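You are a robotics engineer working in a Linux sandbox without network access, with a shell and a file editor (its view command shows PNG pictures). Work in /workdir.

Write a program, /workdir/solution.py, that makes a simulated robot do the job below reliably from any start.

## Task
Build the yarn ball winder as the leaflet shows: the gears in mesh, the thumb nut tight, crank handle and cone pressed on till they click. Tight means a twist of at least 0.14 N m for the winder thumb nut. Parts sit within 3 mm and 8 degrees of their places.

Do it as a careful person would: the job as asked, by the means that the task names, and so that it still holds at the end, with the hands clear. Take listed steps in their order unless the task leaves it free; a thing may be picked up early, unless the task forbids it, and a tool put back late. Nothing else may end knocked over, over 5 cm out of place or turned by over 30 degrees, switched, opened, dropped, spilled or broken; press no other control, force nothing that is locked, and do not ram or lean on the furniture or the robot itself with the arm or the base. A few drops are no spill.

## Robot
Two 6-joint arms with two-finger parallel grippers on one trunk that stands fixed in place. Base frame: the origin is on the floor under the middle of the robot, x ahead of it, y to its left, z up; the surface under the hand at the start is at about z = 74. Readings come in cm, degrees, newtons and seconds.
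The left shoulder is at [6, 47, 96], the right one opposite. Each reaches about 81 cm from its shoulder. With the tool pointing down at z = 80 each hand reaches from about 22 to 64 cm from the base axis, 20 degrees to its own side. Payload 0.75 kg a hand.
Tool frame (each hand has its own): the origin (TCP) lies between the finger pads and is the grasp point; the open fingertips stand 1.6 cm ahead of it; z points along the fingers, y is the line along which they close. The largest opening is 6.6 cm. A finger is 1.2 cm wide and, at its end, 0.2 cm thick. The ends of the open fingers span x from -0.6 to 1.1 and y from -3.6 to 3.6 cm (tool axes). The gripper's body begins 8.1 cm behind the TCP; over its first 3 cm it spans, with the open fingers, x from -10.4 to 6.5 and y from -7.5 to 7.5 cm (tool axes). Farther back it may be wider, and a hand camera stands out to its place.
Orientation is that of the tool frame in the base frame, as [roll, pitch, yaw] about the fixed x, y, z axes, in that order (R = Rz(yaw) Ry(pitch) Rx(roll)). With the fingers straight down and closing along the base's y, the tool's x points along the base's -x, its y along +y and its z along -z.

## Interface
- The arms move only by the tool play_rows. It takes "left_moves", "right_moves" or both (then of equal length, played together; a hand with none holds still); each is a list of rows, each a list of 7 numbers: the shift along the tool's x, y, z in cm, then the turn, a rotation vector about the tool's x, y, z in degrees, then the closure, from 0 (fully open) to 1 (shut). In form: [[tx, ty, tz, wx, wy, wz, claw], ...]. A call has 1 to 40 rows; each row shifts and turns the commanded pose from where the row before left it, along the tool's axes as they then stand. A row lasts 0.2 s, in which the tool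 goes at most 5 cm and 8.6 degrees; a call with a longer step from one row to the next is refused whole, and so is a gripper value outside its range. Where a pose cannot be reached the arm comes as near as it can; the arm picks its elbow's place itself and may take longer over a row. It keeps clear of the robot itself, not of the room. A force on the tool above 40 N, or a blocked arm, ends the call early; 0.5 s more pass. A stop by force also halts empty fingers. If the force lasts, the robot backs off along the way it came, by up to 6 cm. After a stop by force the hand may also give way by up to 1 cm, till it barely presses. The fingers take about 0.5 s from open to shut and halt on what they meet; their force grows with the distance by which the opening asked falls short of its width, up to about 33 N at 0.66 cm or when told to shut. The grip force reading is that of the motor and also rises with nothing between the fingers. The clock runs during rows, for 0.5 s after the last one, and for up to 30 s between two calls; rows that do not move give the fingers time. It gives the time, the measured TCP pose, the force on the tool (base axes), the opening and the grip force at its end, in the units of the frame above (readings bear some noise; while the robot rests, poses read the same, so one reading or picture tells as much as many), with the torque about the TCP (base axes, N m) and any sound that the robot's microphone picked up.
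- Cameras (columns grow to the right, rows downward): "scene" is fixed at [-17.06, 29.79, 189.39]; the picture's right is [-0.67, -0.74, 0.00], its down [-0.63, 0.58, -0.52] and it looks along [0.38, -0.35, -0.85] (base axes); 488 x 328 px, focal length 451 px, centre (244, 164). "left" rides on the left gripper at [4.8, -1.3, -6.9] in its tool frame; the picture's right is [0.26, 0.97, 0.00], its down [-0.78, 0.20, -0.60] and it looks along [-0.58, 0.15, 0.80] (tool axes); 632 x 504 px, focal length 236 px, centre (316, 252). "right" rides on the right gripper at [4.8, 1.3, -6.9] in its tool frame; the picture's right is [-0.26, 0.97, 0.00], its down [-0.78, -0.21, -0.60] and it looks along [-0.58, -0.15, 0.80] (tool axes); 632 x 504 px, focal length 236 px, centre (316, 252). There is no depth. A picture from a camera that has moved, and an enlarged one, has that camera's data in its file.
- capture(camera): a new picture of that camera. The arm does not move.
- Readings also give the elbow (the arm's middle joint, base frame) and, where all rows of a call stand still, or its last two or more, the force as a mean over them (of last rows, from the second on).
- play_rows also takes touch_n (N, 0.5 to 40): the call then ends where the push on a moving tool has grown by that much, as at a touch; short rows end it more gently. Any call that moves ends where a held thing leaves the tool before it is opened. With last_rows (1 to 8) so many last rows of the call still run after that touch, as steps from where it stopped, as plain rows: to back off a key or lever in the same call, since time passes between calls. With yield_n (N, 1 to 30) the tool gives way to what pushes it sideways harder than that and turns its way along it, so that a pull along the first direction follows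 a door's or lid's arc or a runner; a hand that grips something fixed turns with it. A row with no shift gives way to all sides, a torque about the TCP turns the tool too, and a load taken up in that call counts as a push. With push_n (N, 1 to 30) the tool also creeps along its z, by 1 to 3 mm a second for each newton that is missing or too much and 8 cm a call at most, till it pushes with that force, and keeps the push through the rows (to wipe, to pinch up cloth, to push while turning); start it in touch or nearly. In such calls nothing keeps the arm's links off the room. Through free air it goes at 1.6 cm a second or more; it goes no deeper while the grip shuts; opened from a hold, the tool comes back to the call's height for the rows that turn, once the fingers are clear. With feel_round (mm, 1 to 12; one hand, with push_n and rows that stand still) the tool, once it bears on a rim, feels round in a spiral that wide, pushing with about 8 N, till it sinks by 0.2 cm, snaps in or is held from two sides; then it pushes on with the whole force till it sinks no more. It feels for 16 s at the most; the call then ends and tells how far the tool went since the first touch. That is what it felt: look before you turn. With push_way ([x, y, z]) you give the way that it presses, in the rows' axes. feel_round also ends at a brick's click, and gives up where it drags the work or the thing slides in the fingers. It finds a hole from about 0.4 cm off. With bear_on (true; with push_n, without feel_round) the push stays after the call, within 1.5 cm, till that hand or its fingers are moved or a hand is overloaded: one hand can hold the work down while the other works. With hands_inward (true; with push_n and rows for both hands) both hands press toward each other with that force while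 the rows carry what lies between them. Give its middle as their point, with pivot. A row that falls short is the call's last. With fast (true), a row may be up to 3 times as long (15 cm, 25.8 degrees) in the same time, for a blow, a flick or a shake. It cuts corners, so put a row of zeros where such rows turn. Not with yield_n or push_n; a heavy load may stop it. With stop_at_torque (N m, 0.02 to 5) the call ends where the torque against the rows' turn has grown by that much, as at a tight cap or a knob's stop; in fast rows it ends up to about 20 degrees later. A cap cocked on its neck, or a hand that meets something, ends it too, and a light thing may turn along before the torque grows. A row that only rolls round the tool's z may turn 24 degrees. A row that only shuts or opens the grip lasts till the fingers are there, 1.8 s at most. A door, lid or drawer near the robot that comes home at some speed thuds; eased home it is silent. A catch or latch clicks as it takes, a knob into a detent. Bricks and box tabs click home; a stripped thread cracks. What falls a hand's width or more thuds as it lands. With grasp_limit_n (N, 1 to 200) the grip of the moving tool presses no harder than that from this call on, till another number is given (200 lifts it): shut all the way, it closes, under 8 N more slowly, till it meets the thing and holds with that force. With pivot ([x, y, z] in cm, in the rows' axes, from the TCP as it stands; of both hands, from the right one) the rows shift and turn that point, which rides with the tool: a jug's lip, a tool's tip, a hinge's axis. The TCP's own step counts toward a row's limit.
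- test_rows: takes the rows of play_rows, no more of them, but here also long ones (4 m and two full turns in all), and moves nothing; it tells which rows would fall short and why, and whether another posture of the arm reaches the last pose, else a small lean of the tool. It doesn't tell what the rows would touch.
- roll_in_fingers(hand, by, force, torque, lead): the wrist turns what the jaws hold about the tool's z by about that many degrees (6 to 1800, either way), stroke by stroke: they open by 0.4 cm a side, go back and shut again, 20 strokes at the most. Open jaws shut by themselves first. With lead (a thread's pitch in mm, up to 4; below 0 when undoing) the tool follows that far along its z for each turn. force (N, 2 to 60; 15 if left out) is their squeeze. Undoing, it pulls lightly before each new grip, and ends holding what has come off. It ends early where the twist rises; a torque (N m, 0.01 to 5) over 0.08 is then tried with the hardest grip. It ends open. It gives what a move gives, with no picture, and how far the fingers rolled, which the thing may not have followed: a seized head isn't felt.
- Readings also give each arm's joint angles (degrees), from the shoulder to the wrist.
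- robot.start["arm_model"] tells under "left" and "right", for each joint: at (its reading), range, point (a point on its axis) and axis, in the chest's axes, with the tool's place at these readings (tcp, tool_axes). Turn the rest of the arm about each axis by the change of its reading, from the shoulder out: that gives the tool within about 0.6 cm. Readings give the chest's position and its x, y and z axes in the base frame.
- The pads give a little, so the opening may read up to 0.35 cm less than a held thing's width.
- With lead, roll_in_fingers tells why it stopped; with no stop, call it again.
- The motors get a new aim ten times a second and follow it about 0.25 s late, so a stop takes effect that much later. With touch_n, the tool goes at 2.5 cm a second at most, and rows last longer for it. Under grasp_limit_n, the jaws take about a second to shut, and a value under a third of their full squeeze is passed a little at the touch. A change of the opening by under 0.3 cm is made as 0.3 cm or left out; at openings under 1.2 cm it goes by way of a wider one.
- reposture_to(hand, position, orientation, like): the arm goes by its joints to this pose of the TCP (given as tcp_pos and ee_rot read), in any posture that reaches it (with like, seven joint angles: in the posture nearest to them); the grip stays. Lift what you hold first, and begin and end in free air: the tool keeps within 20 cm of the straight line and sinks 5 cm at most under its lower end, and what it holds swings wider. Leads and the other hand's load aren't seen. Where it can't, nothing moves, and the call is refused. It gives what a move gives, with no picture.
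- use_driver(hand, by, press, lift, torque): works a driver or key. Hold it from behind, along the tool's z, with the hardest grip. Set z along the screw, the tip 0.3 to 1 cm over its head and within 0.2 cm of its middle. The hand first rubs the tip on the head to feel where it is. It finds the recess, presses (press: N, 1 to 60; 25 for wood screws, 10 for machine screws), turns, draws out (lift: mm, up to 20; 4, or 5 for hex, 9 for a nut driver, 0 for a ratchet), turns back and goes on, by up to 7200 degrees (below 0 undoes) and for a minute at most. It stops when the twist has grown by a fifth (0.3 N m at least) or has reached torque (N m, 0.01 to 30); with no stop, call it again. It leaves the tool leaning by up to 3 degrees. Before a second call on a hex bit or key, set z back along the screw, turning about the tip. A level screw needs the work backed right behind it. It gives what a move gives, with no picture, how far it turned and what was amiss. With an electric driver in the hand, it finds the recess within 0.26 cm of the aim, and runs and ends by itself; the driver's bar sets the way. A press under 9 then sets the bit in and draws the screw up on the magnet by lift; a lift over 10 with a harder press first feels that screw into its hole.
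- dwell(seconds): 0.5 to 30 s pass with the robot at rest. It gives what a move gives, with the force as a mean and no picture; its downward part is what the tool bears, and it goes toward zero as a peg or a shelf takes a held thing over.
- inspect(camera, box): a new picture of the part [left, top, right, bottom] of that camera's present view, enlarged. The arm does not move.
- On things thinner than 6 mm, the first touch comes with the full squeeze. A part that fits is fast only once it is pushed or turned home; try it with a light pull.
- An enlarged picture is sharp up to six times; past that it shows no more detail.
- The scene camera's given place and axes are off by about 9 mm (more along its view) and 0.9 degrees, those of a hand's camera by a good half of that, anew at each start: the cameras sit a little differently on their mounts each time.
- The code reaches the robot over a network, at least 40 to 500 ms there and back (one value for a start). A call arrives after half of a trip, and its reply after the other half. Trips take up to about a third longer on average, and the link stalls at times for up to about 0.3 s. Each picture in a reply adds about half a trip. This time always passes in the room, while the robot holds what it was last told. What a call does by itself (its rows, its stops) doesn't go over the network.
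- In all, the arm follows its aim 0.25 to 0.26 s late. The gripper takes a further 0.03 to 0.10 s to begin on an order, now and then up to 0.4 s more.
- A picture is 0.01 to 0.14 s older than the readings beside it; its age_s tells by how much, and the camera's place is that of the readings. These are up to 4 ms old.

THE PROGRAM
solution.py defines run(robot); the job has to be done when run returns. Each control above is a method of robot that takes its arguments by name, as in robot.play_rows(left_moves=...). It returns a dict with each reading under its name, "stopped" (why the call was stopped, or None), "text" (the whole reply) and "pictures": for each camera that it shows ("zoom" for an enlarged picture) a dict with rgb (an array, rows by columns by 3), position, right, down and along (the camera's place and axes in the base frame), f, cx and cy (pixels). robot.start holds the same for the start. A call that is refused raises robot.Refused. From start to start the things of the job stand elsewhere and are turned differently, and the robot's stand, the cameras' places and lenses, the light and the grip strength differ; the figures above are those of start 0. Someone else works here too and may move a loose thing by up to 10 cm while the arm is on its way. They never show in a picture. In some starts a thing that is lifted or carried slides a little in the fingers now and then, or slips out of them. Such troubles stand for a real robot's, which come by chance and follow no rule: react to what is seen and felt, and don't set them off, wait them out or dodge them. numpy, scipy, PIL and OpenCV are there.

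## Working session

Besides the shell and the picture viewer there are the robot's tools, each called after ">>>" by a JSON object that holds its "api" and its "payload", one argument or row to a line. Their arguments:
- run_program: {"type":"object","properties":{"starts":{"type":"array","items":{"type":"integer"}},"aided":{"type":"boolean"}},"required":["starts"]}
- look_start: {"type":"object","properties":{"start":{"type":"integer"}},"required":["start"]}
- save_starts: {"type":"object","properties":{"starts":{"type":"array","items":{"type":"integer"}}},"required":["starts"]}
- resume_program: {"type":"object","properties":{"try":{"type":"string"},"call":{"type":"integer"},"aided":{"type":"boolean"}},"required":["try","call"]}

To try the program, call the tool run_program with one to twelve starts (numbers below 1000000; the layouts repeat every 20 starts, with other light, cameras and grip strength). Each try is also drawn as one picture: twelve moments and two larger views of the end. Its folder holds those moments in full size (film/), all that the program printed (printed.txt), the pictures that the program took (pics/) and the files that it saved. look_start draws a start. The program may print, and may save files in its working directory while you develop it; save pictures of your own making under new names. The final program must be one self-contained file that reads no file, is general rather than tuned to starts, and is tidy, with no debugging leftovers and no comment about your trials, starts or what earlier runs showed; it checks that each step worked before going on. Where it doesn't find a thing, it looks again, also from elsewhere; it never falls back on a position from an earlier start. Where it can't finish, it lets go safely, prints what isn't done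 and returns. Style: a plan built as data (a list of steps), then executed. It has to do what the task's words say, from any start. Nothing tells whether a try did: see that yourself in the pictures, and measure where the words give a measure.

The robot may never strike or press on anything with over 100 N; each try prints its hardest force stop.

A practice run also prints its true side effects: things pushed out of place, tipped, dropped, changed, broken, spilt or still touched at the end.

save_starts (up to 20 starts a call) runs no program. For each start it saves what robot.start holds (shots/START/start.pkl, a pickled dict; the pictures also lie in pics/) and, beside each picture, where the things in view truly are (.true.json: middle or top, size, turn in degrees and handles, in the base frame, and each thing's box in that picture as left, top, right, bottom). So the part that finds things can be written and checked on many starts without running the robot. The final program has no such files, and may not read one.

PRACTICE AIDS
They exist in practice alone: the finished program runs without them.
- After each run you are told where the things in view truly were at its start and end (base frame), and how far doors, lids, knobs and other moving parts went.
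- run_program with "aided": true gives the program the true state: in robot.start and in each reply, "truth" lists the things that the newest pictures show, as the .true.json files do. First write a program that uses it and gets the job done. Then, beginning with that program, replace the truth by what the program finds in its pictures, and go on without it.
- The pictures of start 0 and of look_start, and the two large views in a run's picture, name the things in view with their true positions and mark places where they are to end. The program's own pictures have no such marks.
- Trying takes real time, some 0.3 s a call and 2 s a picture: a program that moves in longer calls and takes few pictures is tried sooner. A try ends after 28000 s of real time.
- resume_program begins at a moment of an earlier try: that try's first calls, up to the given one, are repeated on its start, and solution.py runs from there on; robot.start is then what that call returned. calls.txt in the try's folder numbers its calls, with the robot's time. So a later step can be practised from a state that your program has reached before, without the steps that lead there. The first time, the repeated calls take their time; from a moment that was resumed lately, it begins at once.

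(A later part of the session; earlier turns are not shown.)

```bash
cd /workdir; cat m/f_finding.py m/g_bench.py
```

```text
# ---------------------------------------------------------------- finding things

GRID_STEP, OFF_TABLE = 0.25, 1000.0
GRID = np.stack(np.meshgrid(np.arange(15, 90, GRID_STEP), np.arange(-61, 30, GRID_STEP), indexing="ij"), -1)
FLAT_TOPS = {BASE.name: DECK, HOLDER.name: 1.8, LARGE_GEAR.name: 1.0}
Find = namedtuple("Find", "pose merit")


def grid_at(height, every=1):
    cells = GRID[::every, ::every]
    return np.dstack([cells, np.full(cells.shape[:2], height)])


def colours_at(view, points):
    """The colour at these points, in the terms of Kind.colour."""
    if not hasattr(view, "table_colour"):
        table = grid_at(TABLE, 6)[8:32].reshape(-1, 3)
        table = table[view.shows(table)]
        seen = sample(view.soft, view.pixels(table)[None])[0] if len(table) > 20 else view.soft.reshape(-1, 3)[::97]
        logs = 2 * np.log(seen)
        greyness = np.linalg.norm(np.diff(logs, axis=1), axis=1) + 0.3 * abs(logs[:, 1] - np.median(logs[:, 1]))
        view.table_colour = np.median(logs[greyness <= np.quantile(greyness, 0.6)], axis=0)
    logs = 2 * np.log(sample(view.soft, view.pixels(points))) - view.table_colour
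    return np.stack([logs[..., 0] - logs[..., 1], logs[..., 1] - logs[..., 2], logs[..., 1]], -1)


def likeness(view, kind, points):
    """From 0 to 1, how well the colour at these points suits the kind."""
    colours, (low, high) = colours_at(view, points), np.array(kind.colour).T
    return np.clip(np.minimum(colours - low, high - colours) / [0.08, 0.1, 0.25] + 0.5, 0, 1).prod(-1)


def ground(edge, things=()):
    """The grid, at the height of the table or of the flat top of one of the things; out of sight short of the edge."""
    points = grid_at(TABLE).reshape(-1, 3)
    points[points[:, 0] < edge, 2] = OFF_TABLE
    for thing in things:
        if thing.name in FLAT_TOPS and tilt_of(thing.pose) < 5 * DEG:
            top = thing.pose[2, 3] + FLAT_TOPS[thing.name]
            over = thing.shape.distance(apply(invert(thing.pose), points * [1, 1, 0] + (top - 0.3) * UP)) < 0
            points[over, 2] = np.maximum(points[over, 2], top)
    return points.reshape(*GRID.shape[:2], 3)


def table_edge(views, screens, inside):
    """Where the table begins: the last x short of inside at which the colour changes all along y."""
    cells, steps = grid_at(TABLE)[:, 40:-40:4], []
    for view in views:
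        colours = colours_at(view, cells)
        shown = view.shows(cells.reshape(-1, 3), screens).reshape(cells.shape[:2])
        steps.append(np.where(shown[6:] & shown[:-6], np.linalg.norm(colours[6:] - colours[:-6], axis=2), -1))
    rows = [row[row >= 0] for row in np.concatenate(steps, axis=1)]
    return max((x - 0.5 for x, row in zip(cells[3:-3, 0, 0], rows)
                if x < inside and len(row) > 90 and np.quantile(row, 0.25) > 0.16), default=cells[0, 0, 0])


def patches(view, kind, screens, count, floor):
    """The points of the floor grid where the view has the best patches of the kind's colour and size."""
    cells = floor + UP * min(apply(kind.rests[0], kind.shape.middle)[2], 2)
    shown = view.shows(cells[::2, ::2].reshape(-1, 3), screens).reshape(cells[::2, ::2].shape[:2]).astype(np.float32)
    shown = cv2.erode(cv2.resize(shown, GRID.shape[1::-1]), np.ones((3, 3)))
    like = (likeness(view, kind, cells) * shown).astype(np.float32)
    sigma = kind.size / GRID_STEP
    merit = cv2.GaussianBlur(like, (0, 0), 0.55 * sigma) - 1.2 * cv2.GaussianBlur(like, (0, 0), 1.5 * sigma)
    places = []
    merit[floor[..., 2] == OFF_TABLE] = 0
    while len(places) < count and merit.max() > 0.04:
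        places.append(floor[np.unravel_index(merit.argmax(), merit.shape)])
        merit[np.linalg.norm(GRID - places[-1][:2], axis=2) < 1.3 * kind.size + 0.5] = 0
    return places


def colour_share(view, kind, pose, screens):
    """How much of the thing, if it were there, has its colour."""
    corners = kind.shape.corners
    inner = apply(pose, np.r_[0.75 * corners + 0.25 * kind.shape.middle, 0.55 * corners + 0.45 * kind.shape.middle])
    inner = inner[view.shows(inner, screens)]
    return likeness(view, kind, inner[None]).mean() if len(inner) else 0.0


def rest_weight(kind, pose, height=0.12):
    """How firmly lying on a flat top fixes a pose. A rod may well be propped up on something."""
    if rest_near(kind, pose) is None or (kind in (CRANK, GUIDE) and tilt_of(pose) > 45 * DEG):
        return spread((3, 3, 0.5), 10)
    return spread((3, 3, height), (2.5, 2.5, 15) if kind is GUIDE else (0.7, 0.7, 15))


def surfaced(view, kind, pose):
    """The pose, drawn towards the camera as far as it takes to get the thing out of the table."""
    sight = view.eye - apply(pose, kind.shape.middle)
    return shifted(pose, sight / sight[2] * max(TABLE - 0.3 - apply(pose, kind.shape.corners)[:, 2].min(), 0))


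def best_twin(views, kind, pose, screens, loyalty=0):
    """Of the turns that look alike, the one that the views support best; with loyalty, the nearer count more."""
    twins, steps = [pose @ frame(rot_z(angle)) for angle in around(kind.twins)], np.arange(kind.twins)
    support = [sum((agreement_in(view, kind.shape, twin, screens) - 0.35).sum() for view in views) for twin in twins]
    return twins[np.argmax(support - loyalty * np.minimum(steps, kind.twins - steps).clip(0, 3))]


def matches(view, kind, families, place, reach, screens):
    """For each family of poses, the best way in which one of them fits the view near place."""
    for family in families:
        poses = search(view, kind.shape, [resting(kind, pose, place) for pose in family], reach, screens)
        fits = [fit([view], kind.shape, pose, rest_weight(kind, pose), screens, slack=0.35)
                for pose in poses[:1 if len(family) < 6 else 3]]
        yield from sorted(fits, key=lambda found: -found.score)[:1]


def all_round(view, shape, pose, screens):
    """How well the edges agree if each direction counts alike; else a disc seen edge-on fits any straight edge."""
    directions = doubled(view.edges(shape, pose, screens)[2])
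    weights = 1 / (np.maximum(directions @ directions.T, 0) ** 2).sum(1)
    return agreement_in(view, shape, pose, screens) @ weights / (weights.sum() + 0.2)


def merit_of(views, kind, pose, screens):
    """How well edges and colour agree with this pose in all the views that show the place."""
    total = weights = 0.0
    middle = apply(pose, kind.shape.middle)
    for view in views:
        sketch = apply(pose, kind.shape.corners)
        share = view.shows(sketch, screens).mean()
        if share > 0.4:
            found = fit([view], kind.shape, pose, spread((0.3, 0.3, 0.1), (0.5, 0.5, 2)), screens, slack=0.3)
            weight = share ** 2 * min(view.scale(middle) / 12, 1.5)
            score = all_round(view, kind.shape, found.pose, screens) if kind in (SPACER, NUT) else found.score
            total += weight * (score + 0.3 * colour_share(view, kind, found.pose, screens))
            weights += weight
    return total / (weights + 0.15)


def detect(views, kind, families, screens, floor, spots=(), count=3):
    """Everything in the views that may be of this kind, in a pose of one of the families; the likeliest first.

    It is sought at that many patches of its colour in each view, and at the spots (place, reach).
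    """
    finds = []
    for view in views:
        places = [(place, 0.6 * kind.size + 0.8) for place in patches(view, kind, screens, count, floor)]
        places += [(place, reach) for place, reach in spots if view.shows(place[None] + UP, screens)[0]]
        finds += [(found.score * min(found.count / 60, 1), surfaced(view, kind, found.pose)) for place, reach in places
                  for found in matches(view, kind, families, place, reach, screens) if found.score > 0.22]
    ranked = []
    for _, pose in sorted(finds, key=lambda item: -item[0])[:14]:
        same = [np.linalg.norm(apply(pose, kind.shape.middle) - apply(other.pose, kind.shape.middle)) < 0.5
                and pose[:3, 2] @ other.pose[:3, 2] > 0.98 and (kind.twins > 1 or pose[:3, 0] @ other.pose[:3, 0] > 0.98)
                for other in ranked]
        if not any(same):
            pose = best_twin(views, kind, pose, screens)
            ranked.append(Find(pose, merit_of(views, kind, pose, screens)))
    ranked.sort(key=lambda find: -find.merit)
    return sorted([propped(views, kind, find, screens) for find in ranked[:3]] + ranked[3:], key=lambda find: -find.merit)


def propped(views, kind, find, screens):
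    """The find at the slant and height that all the views give together, unless it rests and that fits as well."""
    showing = [view for view in views if view.shows(apply(find.pose, kind.shape.corners), screens).mean() > 0.4]
    if len(showing) < 2 or not kind.grips:
        return find
    pose = find.pose
    for slack in (0.7, 0.3):
        pose = fit(showing, kind.shape, pose, spread(1, 15), screens, slack=slack).pose
    pose = surfaced(showing[0], kind, pose)
    merit = merit_of(views, kind, pose, screens)
    margin = -0.02 if rest_near(kind, find.pose) is None else 0.06
    return Find(pose, merit) if merit > find.merit + margin else find


# ---------------------------------------------------------------- calibration

# The pose of a landmark in the camera's frame, with its weight. Without one, that of the hand's own fingertips.
Sighting = namedtuple("Sighting", "arm joints seen weight mark")

USUAL_ERRORS = np.r_[np.full(6, 1.5), 0.01, 0.15, 0.3, 1, 1, 0.01] * DEG
USUAL_ERRORS = np.r_[USUAL_ERRORS, np.full(3, 0.4), np.full(3, 0.4 * DEG)]


def sighting(view, shape, found, mark=None):
    """A sighting whose weight allows for what the arm's model leaves out."""
    lever = np.eye(6)
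    lever[:3, 3:] = np.cross(apply(found.pose, shape.middle) - view.tool[:3, 3], np.eye(3))
    doubt = np.linalg.inv(spread(0.06, 0.12) if mark else spread(0.02, 0.25))
    weight = np.linalg.inv(np.linalg.inv(found.weight + spread(30, 90)) + lever @ doubt @ lever.T)
    return Sighting(view.arm, view.joints, invert(view.camera) @ found.pose, weight, mark)


def calibrate(arms, marks, sightings):
    """Finds the arms' errors, and the landmarks' poses on the table, that explain all the sightings best."""
    def misfit(seen, errors, step):
        tool, mark = seen.arm.tool_at(seen.joints, errors), seen.mark
        pose = twist(step, mark.pose[:3, 3]) @ mark.pose if mark else tool
        centre = apply(pose, mark.shape.middle) if mark else pose[:3, 3]
        return difference(tool @ seen.arm.mount(errors) @ seen.seen, pose, centre)

    first_mark = 18 * len(arms)
    firmness = np.r_[np.tile(USUAL_ERRORS, len(arms)), np.tile([50, 50, 0.05, 1e-4, 1e-4, 1], len(marks))] ** -2.0
    for _ in range(3):
        level = [difference(frame(rot_z(heading_of(mark.pose)), np.r_[mark.pose[:2, 3], TABLE]), mark.pose,
                            mark.pose[:3, 3]) for mark in marks]
        normal, pull = np.diag(firmness), firmness * np.concatenate([-arm.errors for arm in arms] + level)
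        for seen in sightings:
            columns = np.r_[18 * arms.index(seen.arm) + np.arange(18),
                            first_mark + 6 * marks.index(seen.mark or marks[0]) + np.arange(6)]
            miss = misfit(seen, seen.arm.errors, np.zeros(6))
            slopes = np.array([misfit(seen, seen.arm.errors + d[:18], d[18:]) - miss for d in np.eye(24) * 1e-5]) / 1e-5
            weight = seen.weight / (1 + miss @ seen.weight @ miss / 40)
            normal[np.ix_(columns, columns)] += slopes @ weight @ slopes.T
            pull[columns] -= slopes @ weight @ miss
        steps = np.linalg.solve(normal, pull)
        for arm, step in zip(arms, steps[:first_mark].reshape(-1, 18)):
            arm.errors = arm.errors + step
        for mark, step in zip(marks, steps[first_mark:].reshape(-1, 6)):
            mark.put(twist(step, mark.pose[:3, 3]) @ mark.pose)


def sight_fingers(views):
    """Measures the open fingertips in the mean of several like views, where only they stay sharp."""
    view = views[0]
    mean = View(view.arm, {"rgb": np.mean([other.rgb for other in views], axis=0), "f": view.focal,
                           "cx": view.centre[0], "cy": view.centre[1]})
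    shape = finger_edges(view.arm.opening)
    nearer = [shifted(mean.tool, mean.camera[:3, 2] * step) for step in np.arange(-1.8, 1.9, 0.2)]
    start = search(mean, shape, nearer, 1.5, level=False, faint=1.2)[0]
    found = fit([mean], shape, start, spread(1, 0.5), slack=0.1)
    return sighting(mean, shape, found)


def sight_mark(view, mark, reach):
    """Measures a landmark in a view in which it may be off by up to reach; None if too little of it shows."""
    start = mark.pose
    if reach > 0.5:
        turned = [twist(np.r_[0, 0, 0, 0, 0, a * DEG * reach / 5], mark.middle) @ start for a in range(-8, 9, 2)]
        start = next(iter(search(view, mark.shape, turned, reach, level=False)), start)
    found = fit([view], mark.shape, start, spread(reach, reach), slack=0.15 + 0.12 * reach)
    well_seen = found.score > 0.4 and found.count > len(mark.shape.points) / 3
    return sighting(view, mark.shape, found, mark) if well_seen else None


def find_base(views):
    """The base's pose from the view that shows it best, before any calibration; or None."""
    fits = []
    for view in views:
        for place in patches(view, BASE, (), 2, grid_at(TABLE)):
            poses = [resting(BASE, frame(), place, heading) for heading in BASE.spins]
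            for pose in search(view, BASE.shape, poses, 6)[:1]:
                along = [pose @ frame(rot_z(twin), (x, 0, 0)) for twin in around(2) for x in range(-9, 10, 3)]
                for start in search(view, BASE.shape, along, 3)[:4]:
                    found = fit([view], BASE.shape, start, spread(3, 3), slack=1.2)
                    fits.append(fit([view], BASE.shape, found.pose, spread(3, 3), slack=0.5))
    fits = [found for found in fits if found.score > 0.45 and found.count > 150]
    return max(fits, key=lambda found: found.score * found.count).pose if fits else None


def find_leaflet(view):
    """The leaflet's pose from a view towards the back of the table, or None. It is brighter than what is round it."""
    poses = np.array([frame(rot_z(heading), (x, y, TABLE))
                      for x in range(56, 94) for y in range(-38, 12) for heading in LEAFLET.spins])
    face, brightness = np.array([0, -4.8, 13.2]), []
    for size in (0.93, 1.07):
        rim = face + size * (LEAFLET.shape.points - face)
        brightness.append(colours_at(view, rim @ poses[:, :3, :3].swapaxes(1, 2) + poses[:, None, :3, 3])[..., 2])
    steps = (brightness[0].clip(0, 0.4) - brightness[1].clip(0, 0.4)).mean(1)
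    pose = poses[steps.argmax()]
    note("leaf", float(steps.max()), pose[:2, 3])
    return fit([view], LEAFLET.shape, pose, rest_weight(LEAFLET, pose), slack=0.7).pose if steps.max() > 0.1 else None


# ---------------------------------------------------------------- moving among the things

WALL = -62.0
LOW_FLOOR, HIGH_FLOOR = TABLE - 0.3, TABLE + 12
ROBOT_DECK = Kind("robot's deck", Shape().box((-20, 18.5), (-62, 62), (80.5, 83.5)), None, 0, UPRIGHT)
PARKING = {"left": hand_pose((27, 33, 106), -15, 0), "right": hand_pose((27, -36, 106), 15, 0)}
TRAVEL_LEVELS = (0, 79, 81, 83, 86, 90, 95, 100, 106)

# back: how far the hand first draws back along its fingers. aside: how far the way is then shifted.
# The room around the hand has to grow by widening for each cm that it is from either end, up to margin.
Detour = namedtuple("Detour", "back aside widening margin")
PLAIN_WAYS = [Detour(back, np.zeros(3), widening, 1) for back in (0, 8) for widening in (0.2, 0.03)]
ALL_WAYS = PLAIN_WAYS + [Detour(0, aside, 0.03, margin) for margin in (0.4, 0.1)
                         for aside in np.r_[np.zeros((1, 3)), circle(8, 0, 4)]]


class Bench:
    """The two arms and everything that is known to stand around them.

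    arm is the one at work. The hands stay above floor, which is high while things are being sought.
    edge is the x at which the table begins. mirages are the places where a part was sought in vain.
    home is where the calibration put the base; each close look at the base may shift it a little from there.
    """

    def __init__(self, robot):
        self.robot = robot
        self.arms = [Arm(robot, "right"), Arm(robot, "left")]
        self.things = [Thing(ROBOT_DECK, frame())]
        self.floor = HIGH_FLOOR
        self.base = self.home = self.edge = self.lost = None
        self.mirages = []

    def named(self, name):
        return [thing for thing in self.things if thing.name == name]

    def others(self, *left_out):
        return [thing for thing in self.things if thing not in left_out]

    def loose(self, kind=None):
        return [thing for thing in self.things if thing.kind.grips and not thing.fitted and kind in (None, thing.kind)]

    def lose(self, part):
        """Forgets where the part is, but for a hint as to where to look first."""
        part.put(part.pose)
        self.lost = part
        self.mirages.append(part)
        self.things = self.others(part, *self.named(HOLDER.name) * (part.kind is GUIDE))

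    def room(self, tools, points, left_out=()):
        """For each tool pose, by how much the points (x, y, z, room needed) stay clear of everything."""
        places = np.einsum("kij,nj->kni", tools[:, :3, :3], points[:, :3]) + tools[:, None, :3, 3]
        gaps = np.minimum(places[..., 2] - self.floor, places[..., 1] - WALL)
        for thing in self.others(*left_out):
            local = apply(invert(thing.pose), places)
            near = ((local > thing.shape.corners.min(0) - 3) & (local < thing.shape.corners.max(0) + 3)).all(-1)
            if near.any():
                gaps[near] = np.minimum(gaps[near], thing.shape.distance(local[near]))
        return np.minimum(gaps - points[:, 3], 2).min(1)

    def route(self, arm, start, goal, points, left_out=(), detours=PLAIN_WAYS):
        """The lowest clear way between two tool poses, as joint angles at its corners; or None."""
        ends = np.array([start, goal])
        at_ends = self.room(ends, points, left_out) - 0.15
        for (back, aside, widening, margin), level in product(detours, TRAVEL_LEVELS):
            if 0 < level < ends[:, 2, 3].min():
                continue
            drawn_back = backed(start, back)
            raised = [shifted(pose, aside + UP * max(level - pose[2, 3], 0)) for pose in (drawn_back, goal)]
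            middle = [np.clip(arm.joints_at(pose), JOINT_LOW, JOINT_HIGH) for pose in (drawn_back, *raised)]
            corners = [arm.joints_at(start), *middle, arm.joints_at(goal)]
            path = np.array(eased(corners, 1.5 * DEG))
            if wall_room(arm, path).min() < min(*wall_room(arm, path[[0, -1]]), 0) - 0.3:
                continue
            tools = np.array([arm.tool_at(q, arm.errors) for q in path])
            gone = np.linalg.norm(tools[:, None, :3, 3] - ends[:, :3, 3], axis=2)
            if (self.room(tools, points, left_out) >= np.minimum((at_ends + widening * gone).min(1), margin)).all():
                return corners
        return None

    def travel(self, arm, goal):
        """Takes the hand, with whatever it holds, to the goal; the other hand gets out of its way first."""
        for other in self.arms:
            if other is not arm and np.linalg.norm((other.pose - PARKING[other.side])[:3, 3]) > 4:
                self.arm = other
                self.go(other, PARKING[other.side])
        self.arm = arm
        self.go(arm, goal)

    def go(self, arm, goal):
        points = moving_points(round(arm.opening, 1), arm.held, arm.held and arm.held.local)
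        corners = self.route(arm, arm.pose, goal, points, [arm.held], ALL_WAYS)
        if corners is None:
            raise Setback(f"the {arm.side} hand has no clear way")
        arm.follow(eased(corners, (3 if arm.held else 4) * DEG), rest=2)
        arm.learn_lag()


def eased(corners, step):
    """Joint angles along the corners, about step apart, slowing down at each corner."""
    path = [corners[0]]
    for a, b in zip(corners, corners[1:]):
        span = abs((b - a) * [1, 1, 1, 0.6, 0.6, 0.5]).max()
        if span > 0.05 * DEG:
            shares = np.linspace(0, 1, int(span / step) + 4)[1:]
            path += [a + (b - a) * share ** 2 * (3 - 2 * share) for share in shares]
    return path


def moving_points(opening, held=None, local=None):
    """The points of the hand, and of the thing that it holds at the pose local."""
    if held is None:
        return hand_points(opening)
    skin = apply(local, np.r_[held.shape.corners, held.shape.points])
    return np.r_[hand_points(opening), np.c_[skin, np.zeros(len(skin))]]


def wall_room(arm, q):
    """By how much the upper arm keeps further from the wall than it has to."""
    swing = np.sin(q[..., 0]) * np.sin(q[..., 1] + ELBOW_BEND * (q[..., 1] > 0))
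    return arm.shoulder[1] + UPPER_ARM * swing - WALL - 6


def strain(q):
    """The cost of a posture: it rises near the ends of the joints' ranges, and is infinite beyond them."""
    room = np.minimum(q - JOINT_LOW, JOINT_HIGH - q).clip(-DEG) / DEG
    return np.where(room.min(-1) > -1, (np.exp(-room / 10) + 8 * np.exp(-room / 1.5)).sum(-1), np.inf)
```

```bash
cd /workdir; cat m/h_looking.py m/i_planning.py
```

```text
# ---------------------------------------------------------------- looking

OVERVIEWS = {"right": [((27, -36, 106), 15, 0), ((41, -38, 106), 15, 12), ((44, -18, 106), 15, 28),
                       ((38, -12, 104), 20, 8), ((26, -10, 106), 15, 0)],
             "left": [((27, 16, 106), -15, 0), ((41, 16, 106), -15, 14)]}
SECOND_VIEWS = {"right": [((30, -46, 101), 0, 0), ((48, -40, 101), 0, 20), ((48, -24, 101), 40, 25),
                          ((34, -24, 101), -20, 0), ((42, -4, 101), 50, 25)],
                "left": [((46, 18, 101), -30, 28), ((40, 2, 101), -50, 25), ((28, 4, 101), -30, 0)]}
WANTED = ((LARGE_GEAR, 1), (HOLDER, 1), (GUIDE, 1), (SMALL_GEAR, 1), (CONE, 1), (SPACER, 2), (NUT, 1), (CRANK, 1))
CONVINCING, PLAUSIBLE, DOUBTFUL = 0.72, 0.6, 0.5


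def enlarged(arm, box):
    return arm.robot.inspect(camera=arm.side, box=[int(edge) for edge in box])["pictures"]["zoom"]


def look(arm, points):
    """A view that is enlarged as far as it can be and still show the points."""
    size = arm.picture_size
    local = apply(invert(arm.pose @ arm.mount(arm.errors)), points)
    pixels = np.clip(local[:, :2] / np.maximum(local[:, 2:], 1) * arm.focal + size / 2, 0, size)
    span = size * np.clip(((np.ptp(pixels, axis=0) + 24) / size).max(), 0.25, 1)
    corner = np.clip((pixels.min(0) + pixels.max(0) - span) / 2, 0, size - span)
    return View(arm, enlarged(arm, np.r_[corner, corner + span].round()))


def surroundings(thing, margin):
    """The corners of a box that reaches margin beyond the thing, sideways."""
    corners = apply(thing.pose, thing.shape.corners)
    return np.concatenate([corners + [x, y, 0] for x in (-margin, margin) for y in (-margin, margin)])


def overview(arm):
    """All that the camera sees beyond the fingers, put together from two enlarged halves."""
    width, height = arm.picture_size
    halves = [enlarged(arm, (left, 0, left + width / 2, height / 2)) for left in (0, width / 2)]
    left, right = [np.asarray(half["rgb"], float) for half in halves]
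    right *= np.median((left[:, -1] + 1) / (right[:, 0] + 1), axis=0)
    return View(arm, {**halves[0], "rgb": np.hstack([left, right]).clip(0, 255).astype(np.uint8)})


def sweep(bench, stations, fingers=None):
    """Overviews from all the stations. If given, fingers collects close views of each hand's fingertips."""
    views = []
    for arm in bench.arms:
        for number, station in enumerate(stations[arm.side]):
            bench.travel(arm, hand_pose(*station))
            if arm.claw:
                arm.grip(FULL_OPENING)
            views.append(overview(arm))
            if fingers is not None and number < 3:
                fingers[arm].append(View(arm, enlarged(arm, np.r_[0.25 * arm.picture_size, 0.75 * arm.picture_size])))
    return views


def vantages(bench, arm, point, distance):
    """Reachable, clear hand poses from which the camera sees the point at that distance, past the fingers."""
    mount = arm.mount(arm.errors)
    aim = apply(mount, unit(np.array([0, -0.45, 1])) * distance)
    poses = np.array([hand_pose(point, heading, tilt) @ frame(place=-aim)
                      for heading in range(-180, 180, 20) for tilt in (0, 12, 24, 36, 48, -12, -24, -36)])
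    joints = joints_for(arm.shoulder, poses)
    poses = poses[(joint_room(joints) > 6 * DEG) & (wall_room(arm, joints) > 1)]
    return poses[bench.room(poses, hand_points(FULL_OPENING)) > 1] if len(poses) else poses


def varied(arm, poses, count):
    """That many of the poses, in postures as different as may be."""
    if not len(poses):
        return []
    joints, chosen = joints_for(arm.shoulder, poses) * [2, 2, 2, 1, 1, 0.5], []
    apart = np.linalg.norm(joints - np.median(joints, axis=0), axis=1) * -1
    while len(chosen) < min(count, len(poses)):
        chosen.append(apart.argmax())
        apart = np.linalg.norm(joints[:, None] - joints[chosen], axis=2).min(1)
    return sorted(poses[chosen], key=lambda pose: joints_for(arm.shoulder, pose)[5])


def calibrate_on(bench, marks, views, fingers, reaches):
    for reach in reaches:
        sightings = [sight_mark(view, mark, reach) for view in views for mark in marks]
        calibrate(bench.arms, marks, fingers + [seen for seen in sightings if seen])
        for view in views:
            view.update()
    bench.home = bench.base.pose


def views_of(bench, arm, mark, count):
    """That many views of a landmark in different postures: from close by, or from further off if need be."""
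    poses = []
    for distance in (25, 33, 41):
        poses += list(vantages(bench, arm, mark.middle, distance)) if len(poses) < 2 * count else []
    for pose in varied(arm, np.array(poses), count):
        bench.travel(arm, pose)
        yield look(arm, surroundings(mark, 1))


def find_things(bench, views, enough, disturbed=True):
    """Adds what is still missing and shows in the views with enough merit; returns whether all is there then."""
    for kind, count in WANTED:
        finds = candidates(bench, views, kind, disturbed)
        while len(bench.named(kind.name)) < count and (find := next(finds, None)):
            thing = Thing(kind, settled(kind, find.pose))
            known, in_vain = [sum(other.kind is kind and np.linalg.norm(thing.middle - other.middle) < 1.5
                                  for other in others) for others in (bench.things, bench.mirages)]
            if find.merit - 0.05 * in_vain > enough and not known:
                note("found", thing, find.merit, thing.middle, tilt_of(thing.pose) / DEG)
                bench.things.append(thing)
    return all(len(bench.named(kind.name)) == count for kind, count in WANTED)


def candidates(bench, views, kind, disturbed):
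    """What may be of the kind: first where and how it is to be expected, then however it may have fallen."""
    screens, families = bench.things, [attitudes(kind, rest) for rest in kind.rests]
    table, floor = ground(bench.edge), ground(bench.edge, screens)
    if kind is HOLDER:
        yield from detect(views, FULL_HOLDER, families, screens, table)
    for holder in bench.named(HOLDER.name) if kind is GUIDE else ():
        yield Find(holder.pose @ GUIDE_IN_HOLDER, 0.1 + merit_of(views, kind, holder.pose @ GUIDE_IN_HOLDER, screens))
    tops = [(apply(bench.base.pose, (x, 0, DECK)), 5) for x in (-9, 0, 9)]
    disguised = kind.colour == BASE.colour
    yield from detect(views, kind, families if disturbed else families[:1], screens, table, tops * disguised)
    tops += [(apply(gear.pose, (x, 0, 1)), 5) for gear in bench.named(LARGE_GEAR.name) for x in (-4, 4)]
    yield from detect(views, kind, families, screens, floor, tops, 5)
    if kind.grips and disturbed:
        yield from detect(views, kind, [slants(kind)], screens, floor, tops * disguised, 2)
    for seat in {part.seat for part in bench.mirages if part.kind is kind and part.seat}:
        perches = [(seat_place(bench, seat) + height * UP, 1) for height in np.arange(seat.depth, -0.5, -1)]
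        yield from detect(views, kind, [sum(families, slants(kind))], screens, floor, perches, 0)


def seek_missing(bench):
    """Seeks what is missing: first around the place where a part was lost, then all over the table."""
    arm, lost, views = bench.arm, bench.lost, []
    bench.floor, bench.lost = HIGH_FLOOR, None
    try:
        for pose in varied(arm, vantages(bench, arm, lost.middle, 30), 2) if lost else ():
            bench.travel(arm, pose)
            arm.grip(FULL_OPENING)
            views.append(look(arm, surroundings(lost, 11)))
        for stations in (OVERVIEWS, SECOND_VIEWS):
            if find_things(bench, views, CONVINCING):
                return
            views += sweep(bench, stations)
        if not find_things(bench, views, PLAUSIBLE):
            find_things(bench, views, DOUBTFUL)
    finally:
        bench.floor = LOW_FLOOR


def survey(bench):
    """Finds the base, calibrates both arms on it and on the guide's holder, and finds all the parts."""
    right, left = bench.arms
    for arm in bench.arms:
        arm.anchor()
    del bench.things[1:]
    close_views = {arm: [] for arm in bench.arms}
    views = sweep(bench, OVERVIEWS, close_views)
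    fingers = [sight_fingers(close_views.pop(arm)) for arm in bench.arms]
    pose = find_base(views)
    if pose is None:
        views += sweep(bench, SECOND_VIEWS)
        pose = find_base(views)
    if pose is None:
        raise Setback("the base is nowhere to be seen")
    bench.base = Thing(BASE, pose)
    calibrate_on(bench, [bench.base], views, fingers, (5, 1.5))
    bench.edge = table_edge(views, bench.things, bench.base.middle[0] - 7)
    leaflet = find_leaflet(max(views, key=lambda view: view.camera[0, 2]))
    bench.things += [bench.base] + ([] if leaflet is None else [Thing(LEAFLET, leaflet)])
    finds = detect(views, FULL_HOLDER, [attitudes(HOLDER, frame())], bench.things, ground(bench.edge))
    holders = [Thing(FULL_HOLDER, find.pose) for find in finds[:1]]
    for arm, mark, count in [(left, holder, 4) for holder in holders] + [(left, bench.base, 3), (right, bench.base, 6)]:
        views += views_of(bench, arm, mark, count)
    calibrate_on(bench, [bench.base] + holders, views, fingers, (3, 1, 0.4))
    note("edge", float(bench.edge), len(holders))
    if not find_things(bench, views, PLAUSIBLE, disturbed=False):
        find_things(bench, views + sweep(bench, SECOND_VIEWS), PLAUSIBLE)
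    bench.floor = LOW_FLOOR


# ---------------------------------------------------------------- planning a move

# host: the name of what the part sits on. place: where, in the host's frame. depth: how far it slides on.
# turns: gives the turns about its axis that the part may have there.
# catch: how far above its place it stops until it is screwed or pressed home. lean: the hand's greatest lean there.
Seat = namedtuple("Seat", "host place depth turns catch lean", defaults=(0.0, 90))

# grasp: the tool's pose in the part's frame. width: the part's, between the fingers.
# opening: that of the fingers as they come and go. goal: the pose that the part is to have.
# seat: the seat in which the move ends; None for a halt on the table.
Move = namedtuple("Move", "part arm grasp width opening cost goal seat", defaults=(None, None))

STAND_OFFS = (8.0, 3.0)
HOVER = 0.7
FINGER_GAPS = ((1.3, 0.0), (0.6, 3.0))
PAD_MIDDLE = 0.2
DETOUR_COST, DEAD_END_COST, TILT_COST, SHAKY_COST, MISS_COST, RETRY_COST = 1.5, 12.0, 2.5, 5.0, 12.0, 1.5


def any_turn(bench):
    return around(24)


def either_way(bench):
    return around(2)


def pin_outwards(bench):
    """The large gear's turns that keep its pin away from the small gear."""
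    return np.arange(-105, 106, 7.5) * DEG


def in_mesh(bench):
    """The small gear's turns at which its teeth fall between those of the large gear."""
    large = heading_of(invert(bench.base.pose) @ bench.named(LARGE_GEAR.name)[0].pose)
    return (np.pi - 32 * large) / 14 + around(14)


def seat_place(bench, seat):
    return apply(bench.named(seat.host)[0].pose, seat.place)


def seated_poses(bench, seat):
    place = seat_place(bench, seat)
    return np.array([frame(bench.base.pose[:3, :3] @ rot_z(turn), place) for turn in seat.turns(bench)])


@cache
def hand_hull(opening):
    points = hand_points(opening)
    return points[ConvexHull(points[:, :3]).vertices]


def above_table(tools, opening):
    hull = hand_hull(opening)
    return (tools[:, 2, :3] @ hull[:, :3].T - hull[:, 3]).min(1) + tools[:, 2, 3] > LOW_FLOOR


def grasps_of(part, grip, opening):
    """The tool's poses in the part's frame, with the fingertips as deep as the part and its support allow."""
    def depth(height, tool):
        corner = abs(tool[2, :2]) @ [0.67, opening / 2 + 0.3]
        return (height - 0.17 - corner) / max(-tool[2, 2], 0.01)

    aim = np.array([0, 0, grip.height])
    above_support = apply(part.pose, aim)[2] - apply(part.pose, part.shape.corners)[:, 2].min()
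    grasps = []
    for skew, side, lean in product(grip.skews, around(grip.sides), np.union1d(grip.leans, np.negative(grip.leans))):
        own = frame(rot_x(skew * DEG) @ rot_z(side) @ rot_y(np.pi - lean * DEG), aim)
        deep = min(depth(grip.height - grip.floor, own), depth(above_support, part.pose @ own), grip.depth)
        if deep > 0.35 and (part.pose @ own)[2, 2] < 0.1 and (not skew or tilt_of(part.pose) > 45 * DEG):
            grasps.append(own @ frame(place=(-PAD_MIDDLE, 0, deep - 1.6)))
    grasps = np.array(grasps).reshape(-1, 4, 4)
    return grasps[above_table(part.pose @ grasps, opening)]


def lean_of(tools):
    return np.arccos(np.clip(-tools[..., 2, 2], -1, 1)) / DEG


def lean_cost(tools, easy_lean):
    """Leaning costs a little, and soon a lot once the hand comes down near the table."""
    return (lean_of(tools) / easy_lean) ** 2 + (np.maximum(lean_of(tools) - 50, 0) / 12) ** 2


def lift_of(part):
    """How far the part has to rise before it is free."""
    return 1.0 + (part.seat.depth if part.seat else 1.6 if part.kind is GUIDE else 0.2)


def stations_cost(arm, stations):
    """The strain of working through the stations, and the joint angles at the first."""
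    joints = [joints_for(arm.shoulder, tools) - arm.errors[:6] for tools in stations]
    usable = np.all([(abs(q - joints[0]).max(-1) < 45 * DEG) & (wall_room(arm, q) > 0) for q in joints], axis=0)
    return np.where(usable, np.max([strain(q) for q in joints], axis=0), np.inf), joints[0]


def crowding(bench, stations, points, left_out=()):
    """The cost of little room around the hand: high if it may graze something, infinite if it would hit it."""
    room = np.min([bench.room(tools, points, left_out) for tools in stations], axis=0)
    return np.interp(room, (-0.3, -0.01, 0, 0.4), (25, 10, 0.4, 0), left=np.inf)


def taking_costs(bench, arm, picks, lift, points, left_out=()):
    """For each tool pose, the cost of closing in on it and lifting a part from there."""
    stations = [picks, shifted(picks, UP * lift)] + [backed(picks, by) for by in STAND_OFFS]
    costs = stations_cost(arm, stations)[0]
    usable = np.isfinite(costs)
    if usable.any():
        costs[usable] += crowding(bench, [tools[usable] for tools in stations], points, left_out)
    return 0.7 * costs + lean_cost(picks, 60)


def grips_on(bench, part, gap):
    """All the ways in which a hand could grip the part as it lies, whatever is around it."""
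    for grip in part.kind.grips:
        opening = round(grip.width + grip.spare + gap, 2)
        grasps = grasps_of(part, grip, opening)
        for arm in bench.arms if len(grasps) else ():
            yield Move(part, arm, grasps, grip.width, opening, grip.cost)


def ways_to_take(bench, part, gap):
    """The grips on the part that are in reach and clear of everything; for a held part, the one that it is in."""
    if part.carrier in bench.arms:
        arm = part.carrier
        return [Move(part, arm, invert(part.local), arm.opening, min(round(arm.opening + gap, 1), FULL_OPENING), 0.0)]
    ways = []
    for grips in () if bench.arm.held else grips_on(bench, part, gap):
        picks = part.pose @ grips.grasp
        costs = taking_costs(bench, grips.arm, picks, lift_of(part), hand_points(grips.opening))
        for tried in part.tried:
            costs += RETRY_COST * (np.linalg.norm(picks - tried, axis=1) < (0.4, 0.4, 0.4, 1)).all(1)
        ways += [grips._replace(grasp=grasp, cost=grips.cost + cost)
                 for grasp, cost in zip(grips.grasp, costs) if np.isfinite(cost)]
    return ways


def blindness(way):
    """The cost of a grip in which the camera looks along a tall part, so that its lower end is hidden."""
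    eye, heights = (way.grasp @ way.arm.given_mount)[:3, 3], way.part.shape.corners[:, 2]
    return 0.5 * np.ptp(heights) * max(1 - np.arctan2(np.hypot(*eye[:2]), eye[2] - heights.min()) / (20 * DEG), 0)


def rise_at(seat):
    """From how far above its goal a part comes straight down: on a seat, or (None) on the table."""
    return HOVER + (seat.depth if seat else 0.6)


def ways_to_goals(way, goals, penalties, seat, count=40):
    """The cheapest moves that begin with this grip and end within reach and above the table."""
    if not seat and way.part.kind not in (GUIDE, LARGE_GEAR):
        goals = goals @ frame(rot_z(-np.arctan2(way.grasp[1, 2], way.grasp[0, 2])))
    tools = goals @ way.grasp
    cost, joints = stations_cost(way.arm, [tools, shifted(tools, UP * rise_at(seat)), backed(tools, 4)])
    cost += lean_cost(tools, 25) + blindness(way) if seat else lean_cost(tools, 60)
    cost[(lean_of(tools) > (seat.lean if seat else 90) + 1) | ~above_table(tools, way.opening)] = np.inf
    cost += way.cost + penalties + 0.03 * abs(joints - joints_for(way.arm.shoulder, way.part.pose @ way.grasp)).sum(-1)
    return [way._replace(goal=goals[k], cost=cost[k], seat=seat)
            for k in np.argsort(cost)[:count] if np.isfinite(cost[k])]


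def placing_cost(bench, move):
    """The move's cost, with that of the crowding where it ends. The part may fall the last little way."""
    tool = shifted(move.goal @ move.grasp, 0.2 * UP)
    stations = np.array([tool, shifted(tool, UP * rise_at(move.seat)), backed(tool, 4)])
    return move.cost + crowding(bench, [stations], hand_points(move.opening), [move.part]).max()


def has_route(bench, move):
    part = move.part
    lifted = shifted(part.pose @ move.grasp, UP * (0 if move.arm.held else lift_of(part)))
    points = moving_points(round(move.width, 1), part, invert(move.grasp))
    return bench.route(move.arm, lifted, shifted(move.goal @ move.grasp, UP * rise_at(move.seat)), points, [part])


def best_move(bench, part, goals, penalties, seat=None):
    """The cheapest way to take the part and bring it to one of the goals; or None."""
    best = None
    for gap, surcharge in FINGER_GAPS:
        if not len(goals) or (best and best.cost < surcharge + 2):
            break
        moves = [move for way in ways_to_take(bench, part, gap)
                 for move in ways_to_goals(way, goals, penalties + surcharge, seat)]
        routes = 0
        for move in sorted(moves, key=lambda option: option.cost)[:1500]:
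            to_beat = best.cost - 0.02 if best else np.inf
            if routes > 25 or move.cost > to_beat:
                break
            move = move._replace(cost=placing_cost(bench, move))
            if move.cost < to_beat:
                routes += 1
                best = move if has_route(bench, move) else best
    return best


def onward_costs(bench, part, poses, goals, penalties, seat=None):
    """For poses in which the part rests alike, the cost of bringing it from there to one of the goals."""
    there, costs = Thing(part.kind, poses[0]), np.full(len(poses), np.inf)
    for grips in grips_on(bench, there, FINGER_GAPS[0][0]):
        if grips.cost >= 2:
            continue
        moves = [move._replace(part=part) for grasp in grips.grasp
                 for move in ways_to_goals(grips._replace(grasp=grasp), goals, penalties, seat, 3)]
        good = {}
        for move in sorted(moves, key=lambda option: option.cost)[:150]:
            lean = round(lean_of(move.grasp)), np.sign(move.grasp[2, 0]), part.kind is GUIDE and round(move.grasp[0, 1])
            if len(good) < 8 and lean not in good and placing_cost(bench, move) < move.cost + 1:
                good[lean] = move
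        for move in good.values():
            costs = np.minimum(costs, move.cost + taking_costs(bench, move.arm, poses @ move.grasp, lift_of(there),
                                                               hand_points(move.opening)[::5], [part]))
    return costs


def resting_places(bench, part, seat):
    """Poses on free parts of the table, each with the cost of going on from there."""
    kind, shoulder = part.kind, bench.arms[0].shoulder
    places = np.array([[x, y, TABLE] for x in np.arange(26, 60, 2.5) for y in np.arange(-52, 12, 2.5)])
    gaps = np.min([thing.shape.distance(apply(invert(thing.pose), places + UP * height))
                   for thing in bench.others(part) for height in (0.5, 4)], axis=0)
    gaps = np.minimum(gaps, places[:, 0] - bench.edge - 1.5) - kind.shape.radius
    costs = 0.3 * np.maximum(5 - gaps, 0) + 0.012 * np.linalg.norm(places - part.middle, axis=1)
    remote = (np.maximum(abs(np.linalg.norm((places - shoulder)[:, :2], axis=1) - 43) - 5, 0) / 8) ** 2
    chosen = []
    for index in np.argsort(costs + 0.3 * remote):
        if gaps[index] > 1.5 and all(np.linalg.norm(places[index] - places[other]) > 3 for other in chosen):
            chosen.append(index)
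    chosen = np.repeat(chosen[:50], 12).astype(int)
    goals, penalties = np.zeros((0, 4, 4)), np.zeros(0)
    for rest in sorted(kind.rests, key=tilt_of) if len(chosen) else ():
        poses = np.array([resting(kind, rest, places[index], n * 30 * DEG) for n, index in enumerate(chosen)])
        onward = onward_costs(bench, part, poses, seated_poses(bench, seat), 0, seat) if seat else np.inf
        if seat and len(goals) and onward.min() > penalties.min() + DETOUR_COST + 1:
            easiest = np.argsort(penalties)[:100]
            onward = np.minimum(onward, onward_costs(bench, part, poses, goals[easiest], penalties[easiest] + DETOUR_COST))
        onward = np.minimum(onward, DEAD_END_COST + remote[chosen] + TILT_COST * tilt_of(rest))
        shaky = SHAKY_COST * (kind is GUIDE and tilt_of(rest) < DEG)
        goals, penalties = np.r_[goals, poses], np.r_[penalties, costs[chosen] + onward + shaky]
    return goals, penalties


def move_aside(bench, part, seat=None):
    """A move to a free place on the table; if a seat is given, to one from which that is easily reached."""
    return best_move(bench, part, *resting_places(bench, part, seat))


def next_move(bench, part, seat):
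    """The move to the seat; or to a halt on the table, if that makes the seat much easier to reach; or None."""
    direct = best_move(bench, part, seated_poses(bench, seat), MISS_COST * part.misses, seat)
    reluctance = 0.5 + DETOUR_COST * max(part.halts - 1, 0) + 14 * (part.kind is GUIDE and tilt_of(part.pose) < 45 * DEG)
    if direct and direct.cost < reluctance + 2:
        return direct
    aside = move_aside(bench, part, seat)
    return aside if aside and (not direct or aside.cost + reluctance < direct.cost) else direct


def by_either_end(bench, part, seat):
    """The next move for a spacer on its rim, for which either end will do as the top."""
    options = []
    for pose in (part.pose, end_for_end(part.kind, part.pose)):
        part.put(pose)
        options.append((next_move(bench, part, seat), pose))
    move, pose = min(options, key=lambda option: option[0].cost if option[0] else np.inf)
    part.put(pose)
    return move


def choose_move(bench, parts, seat):
    """The best move for one of the parts; failing that, a move that takes a neighbour out of the way."""
    held = [bench.arm.held] if bench.arm.held else []
    on_rim = [part for part in parts if part.kind is SPACER and tilt_of(part.pose) > 45 * DEG and not held]
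    moves = [(by_either_end if part in on_rim else next_move)(bench, part, seat)
             for part in parts if part in held or not held]
    if not any(moves):
        others = held or [thing for thing in bench.loose() if thing not in parts and thing.kind is not GUIDE
                          and thing.halts < 3 and min(gap_between(thing, other) for other in [*parts, bench.base]) < 4]
        moves = [move_aside(bench, thing) for thing in others]
    if not any(moves):
        for part in parts if not held else ():
            bench.lose(part)
        raise Setback(f"there is no way to move the {parts[0].name}")
    return min(filter(None, moves), key=lambda move: move.cost)


def gap_between(a, b):
    skins = [apply(invert(one.pose) @ other.pose, np.r_[other.shape.corners, other.shape.points])
             for one, other in ((a, b), (b, a))]
    return min(a.shape.distance(skins[0]).min(), b.shape.distance(skins[1]).min())


def in_the_way(bench, part, stand_ins):
    """Whether the part lies on something, or the stand-ins would touch it or shut it in."""
    if rest_near(part.kind, part.pose, TABLE) is None:
        return True
    return bool(stand_ins) and (min(gap_between(part, other) for other in stand_ins) < 1 or not move_aside(bench, part))


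def clearing_move(bench, seats):
    """Builds the winder in thought; returns a move for the first part that has to make room, or None."""
    things, stand_ins = bench.things, []
    for kind, seat in seats:
        for part in bench.loose(kind) if kind is not GUIDE else ():
            bench.things = stand_ins + things
            places = in_the_way(bench, part, stand_ins) and resting_places(bench, part, seat)
            bench.things = things
            move = places and best_move(bench, part, *places)
            if move:
                return move
        bench.things = stand_ins + things
        poses = seated_poses(bench, seat)
        bench.things = things
        stand_ins.append(Thing(kind, poses[len(poses) // 2]))
    return None
```

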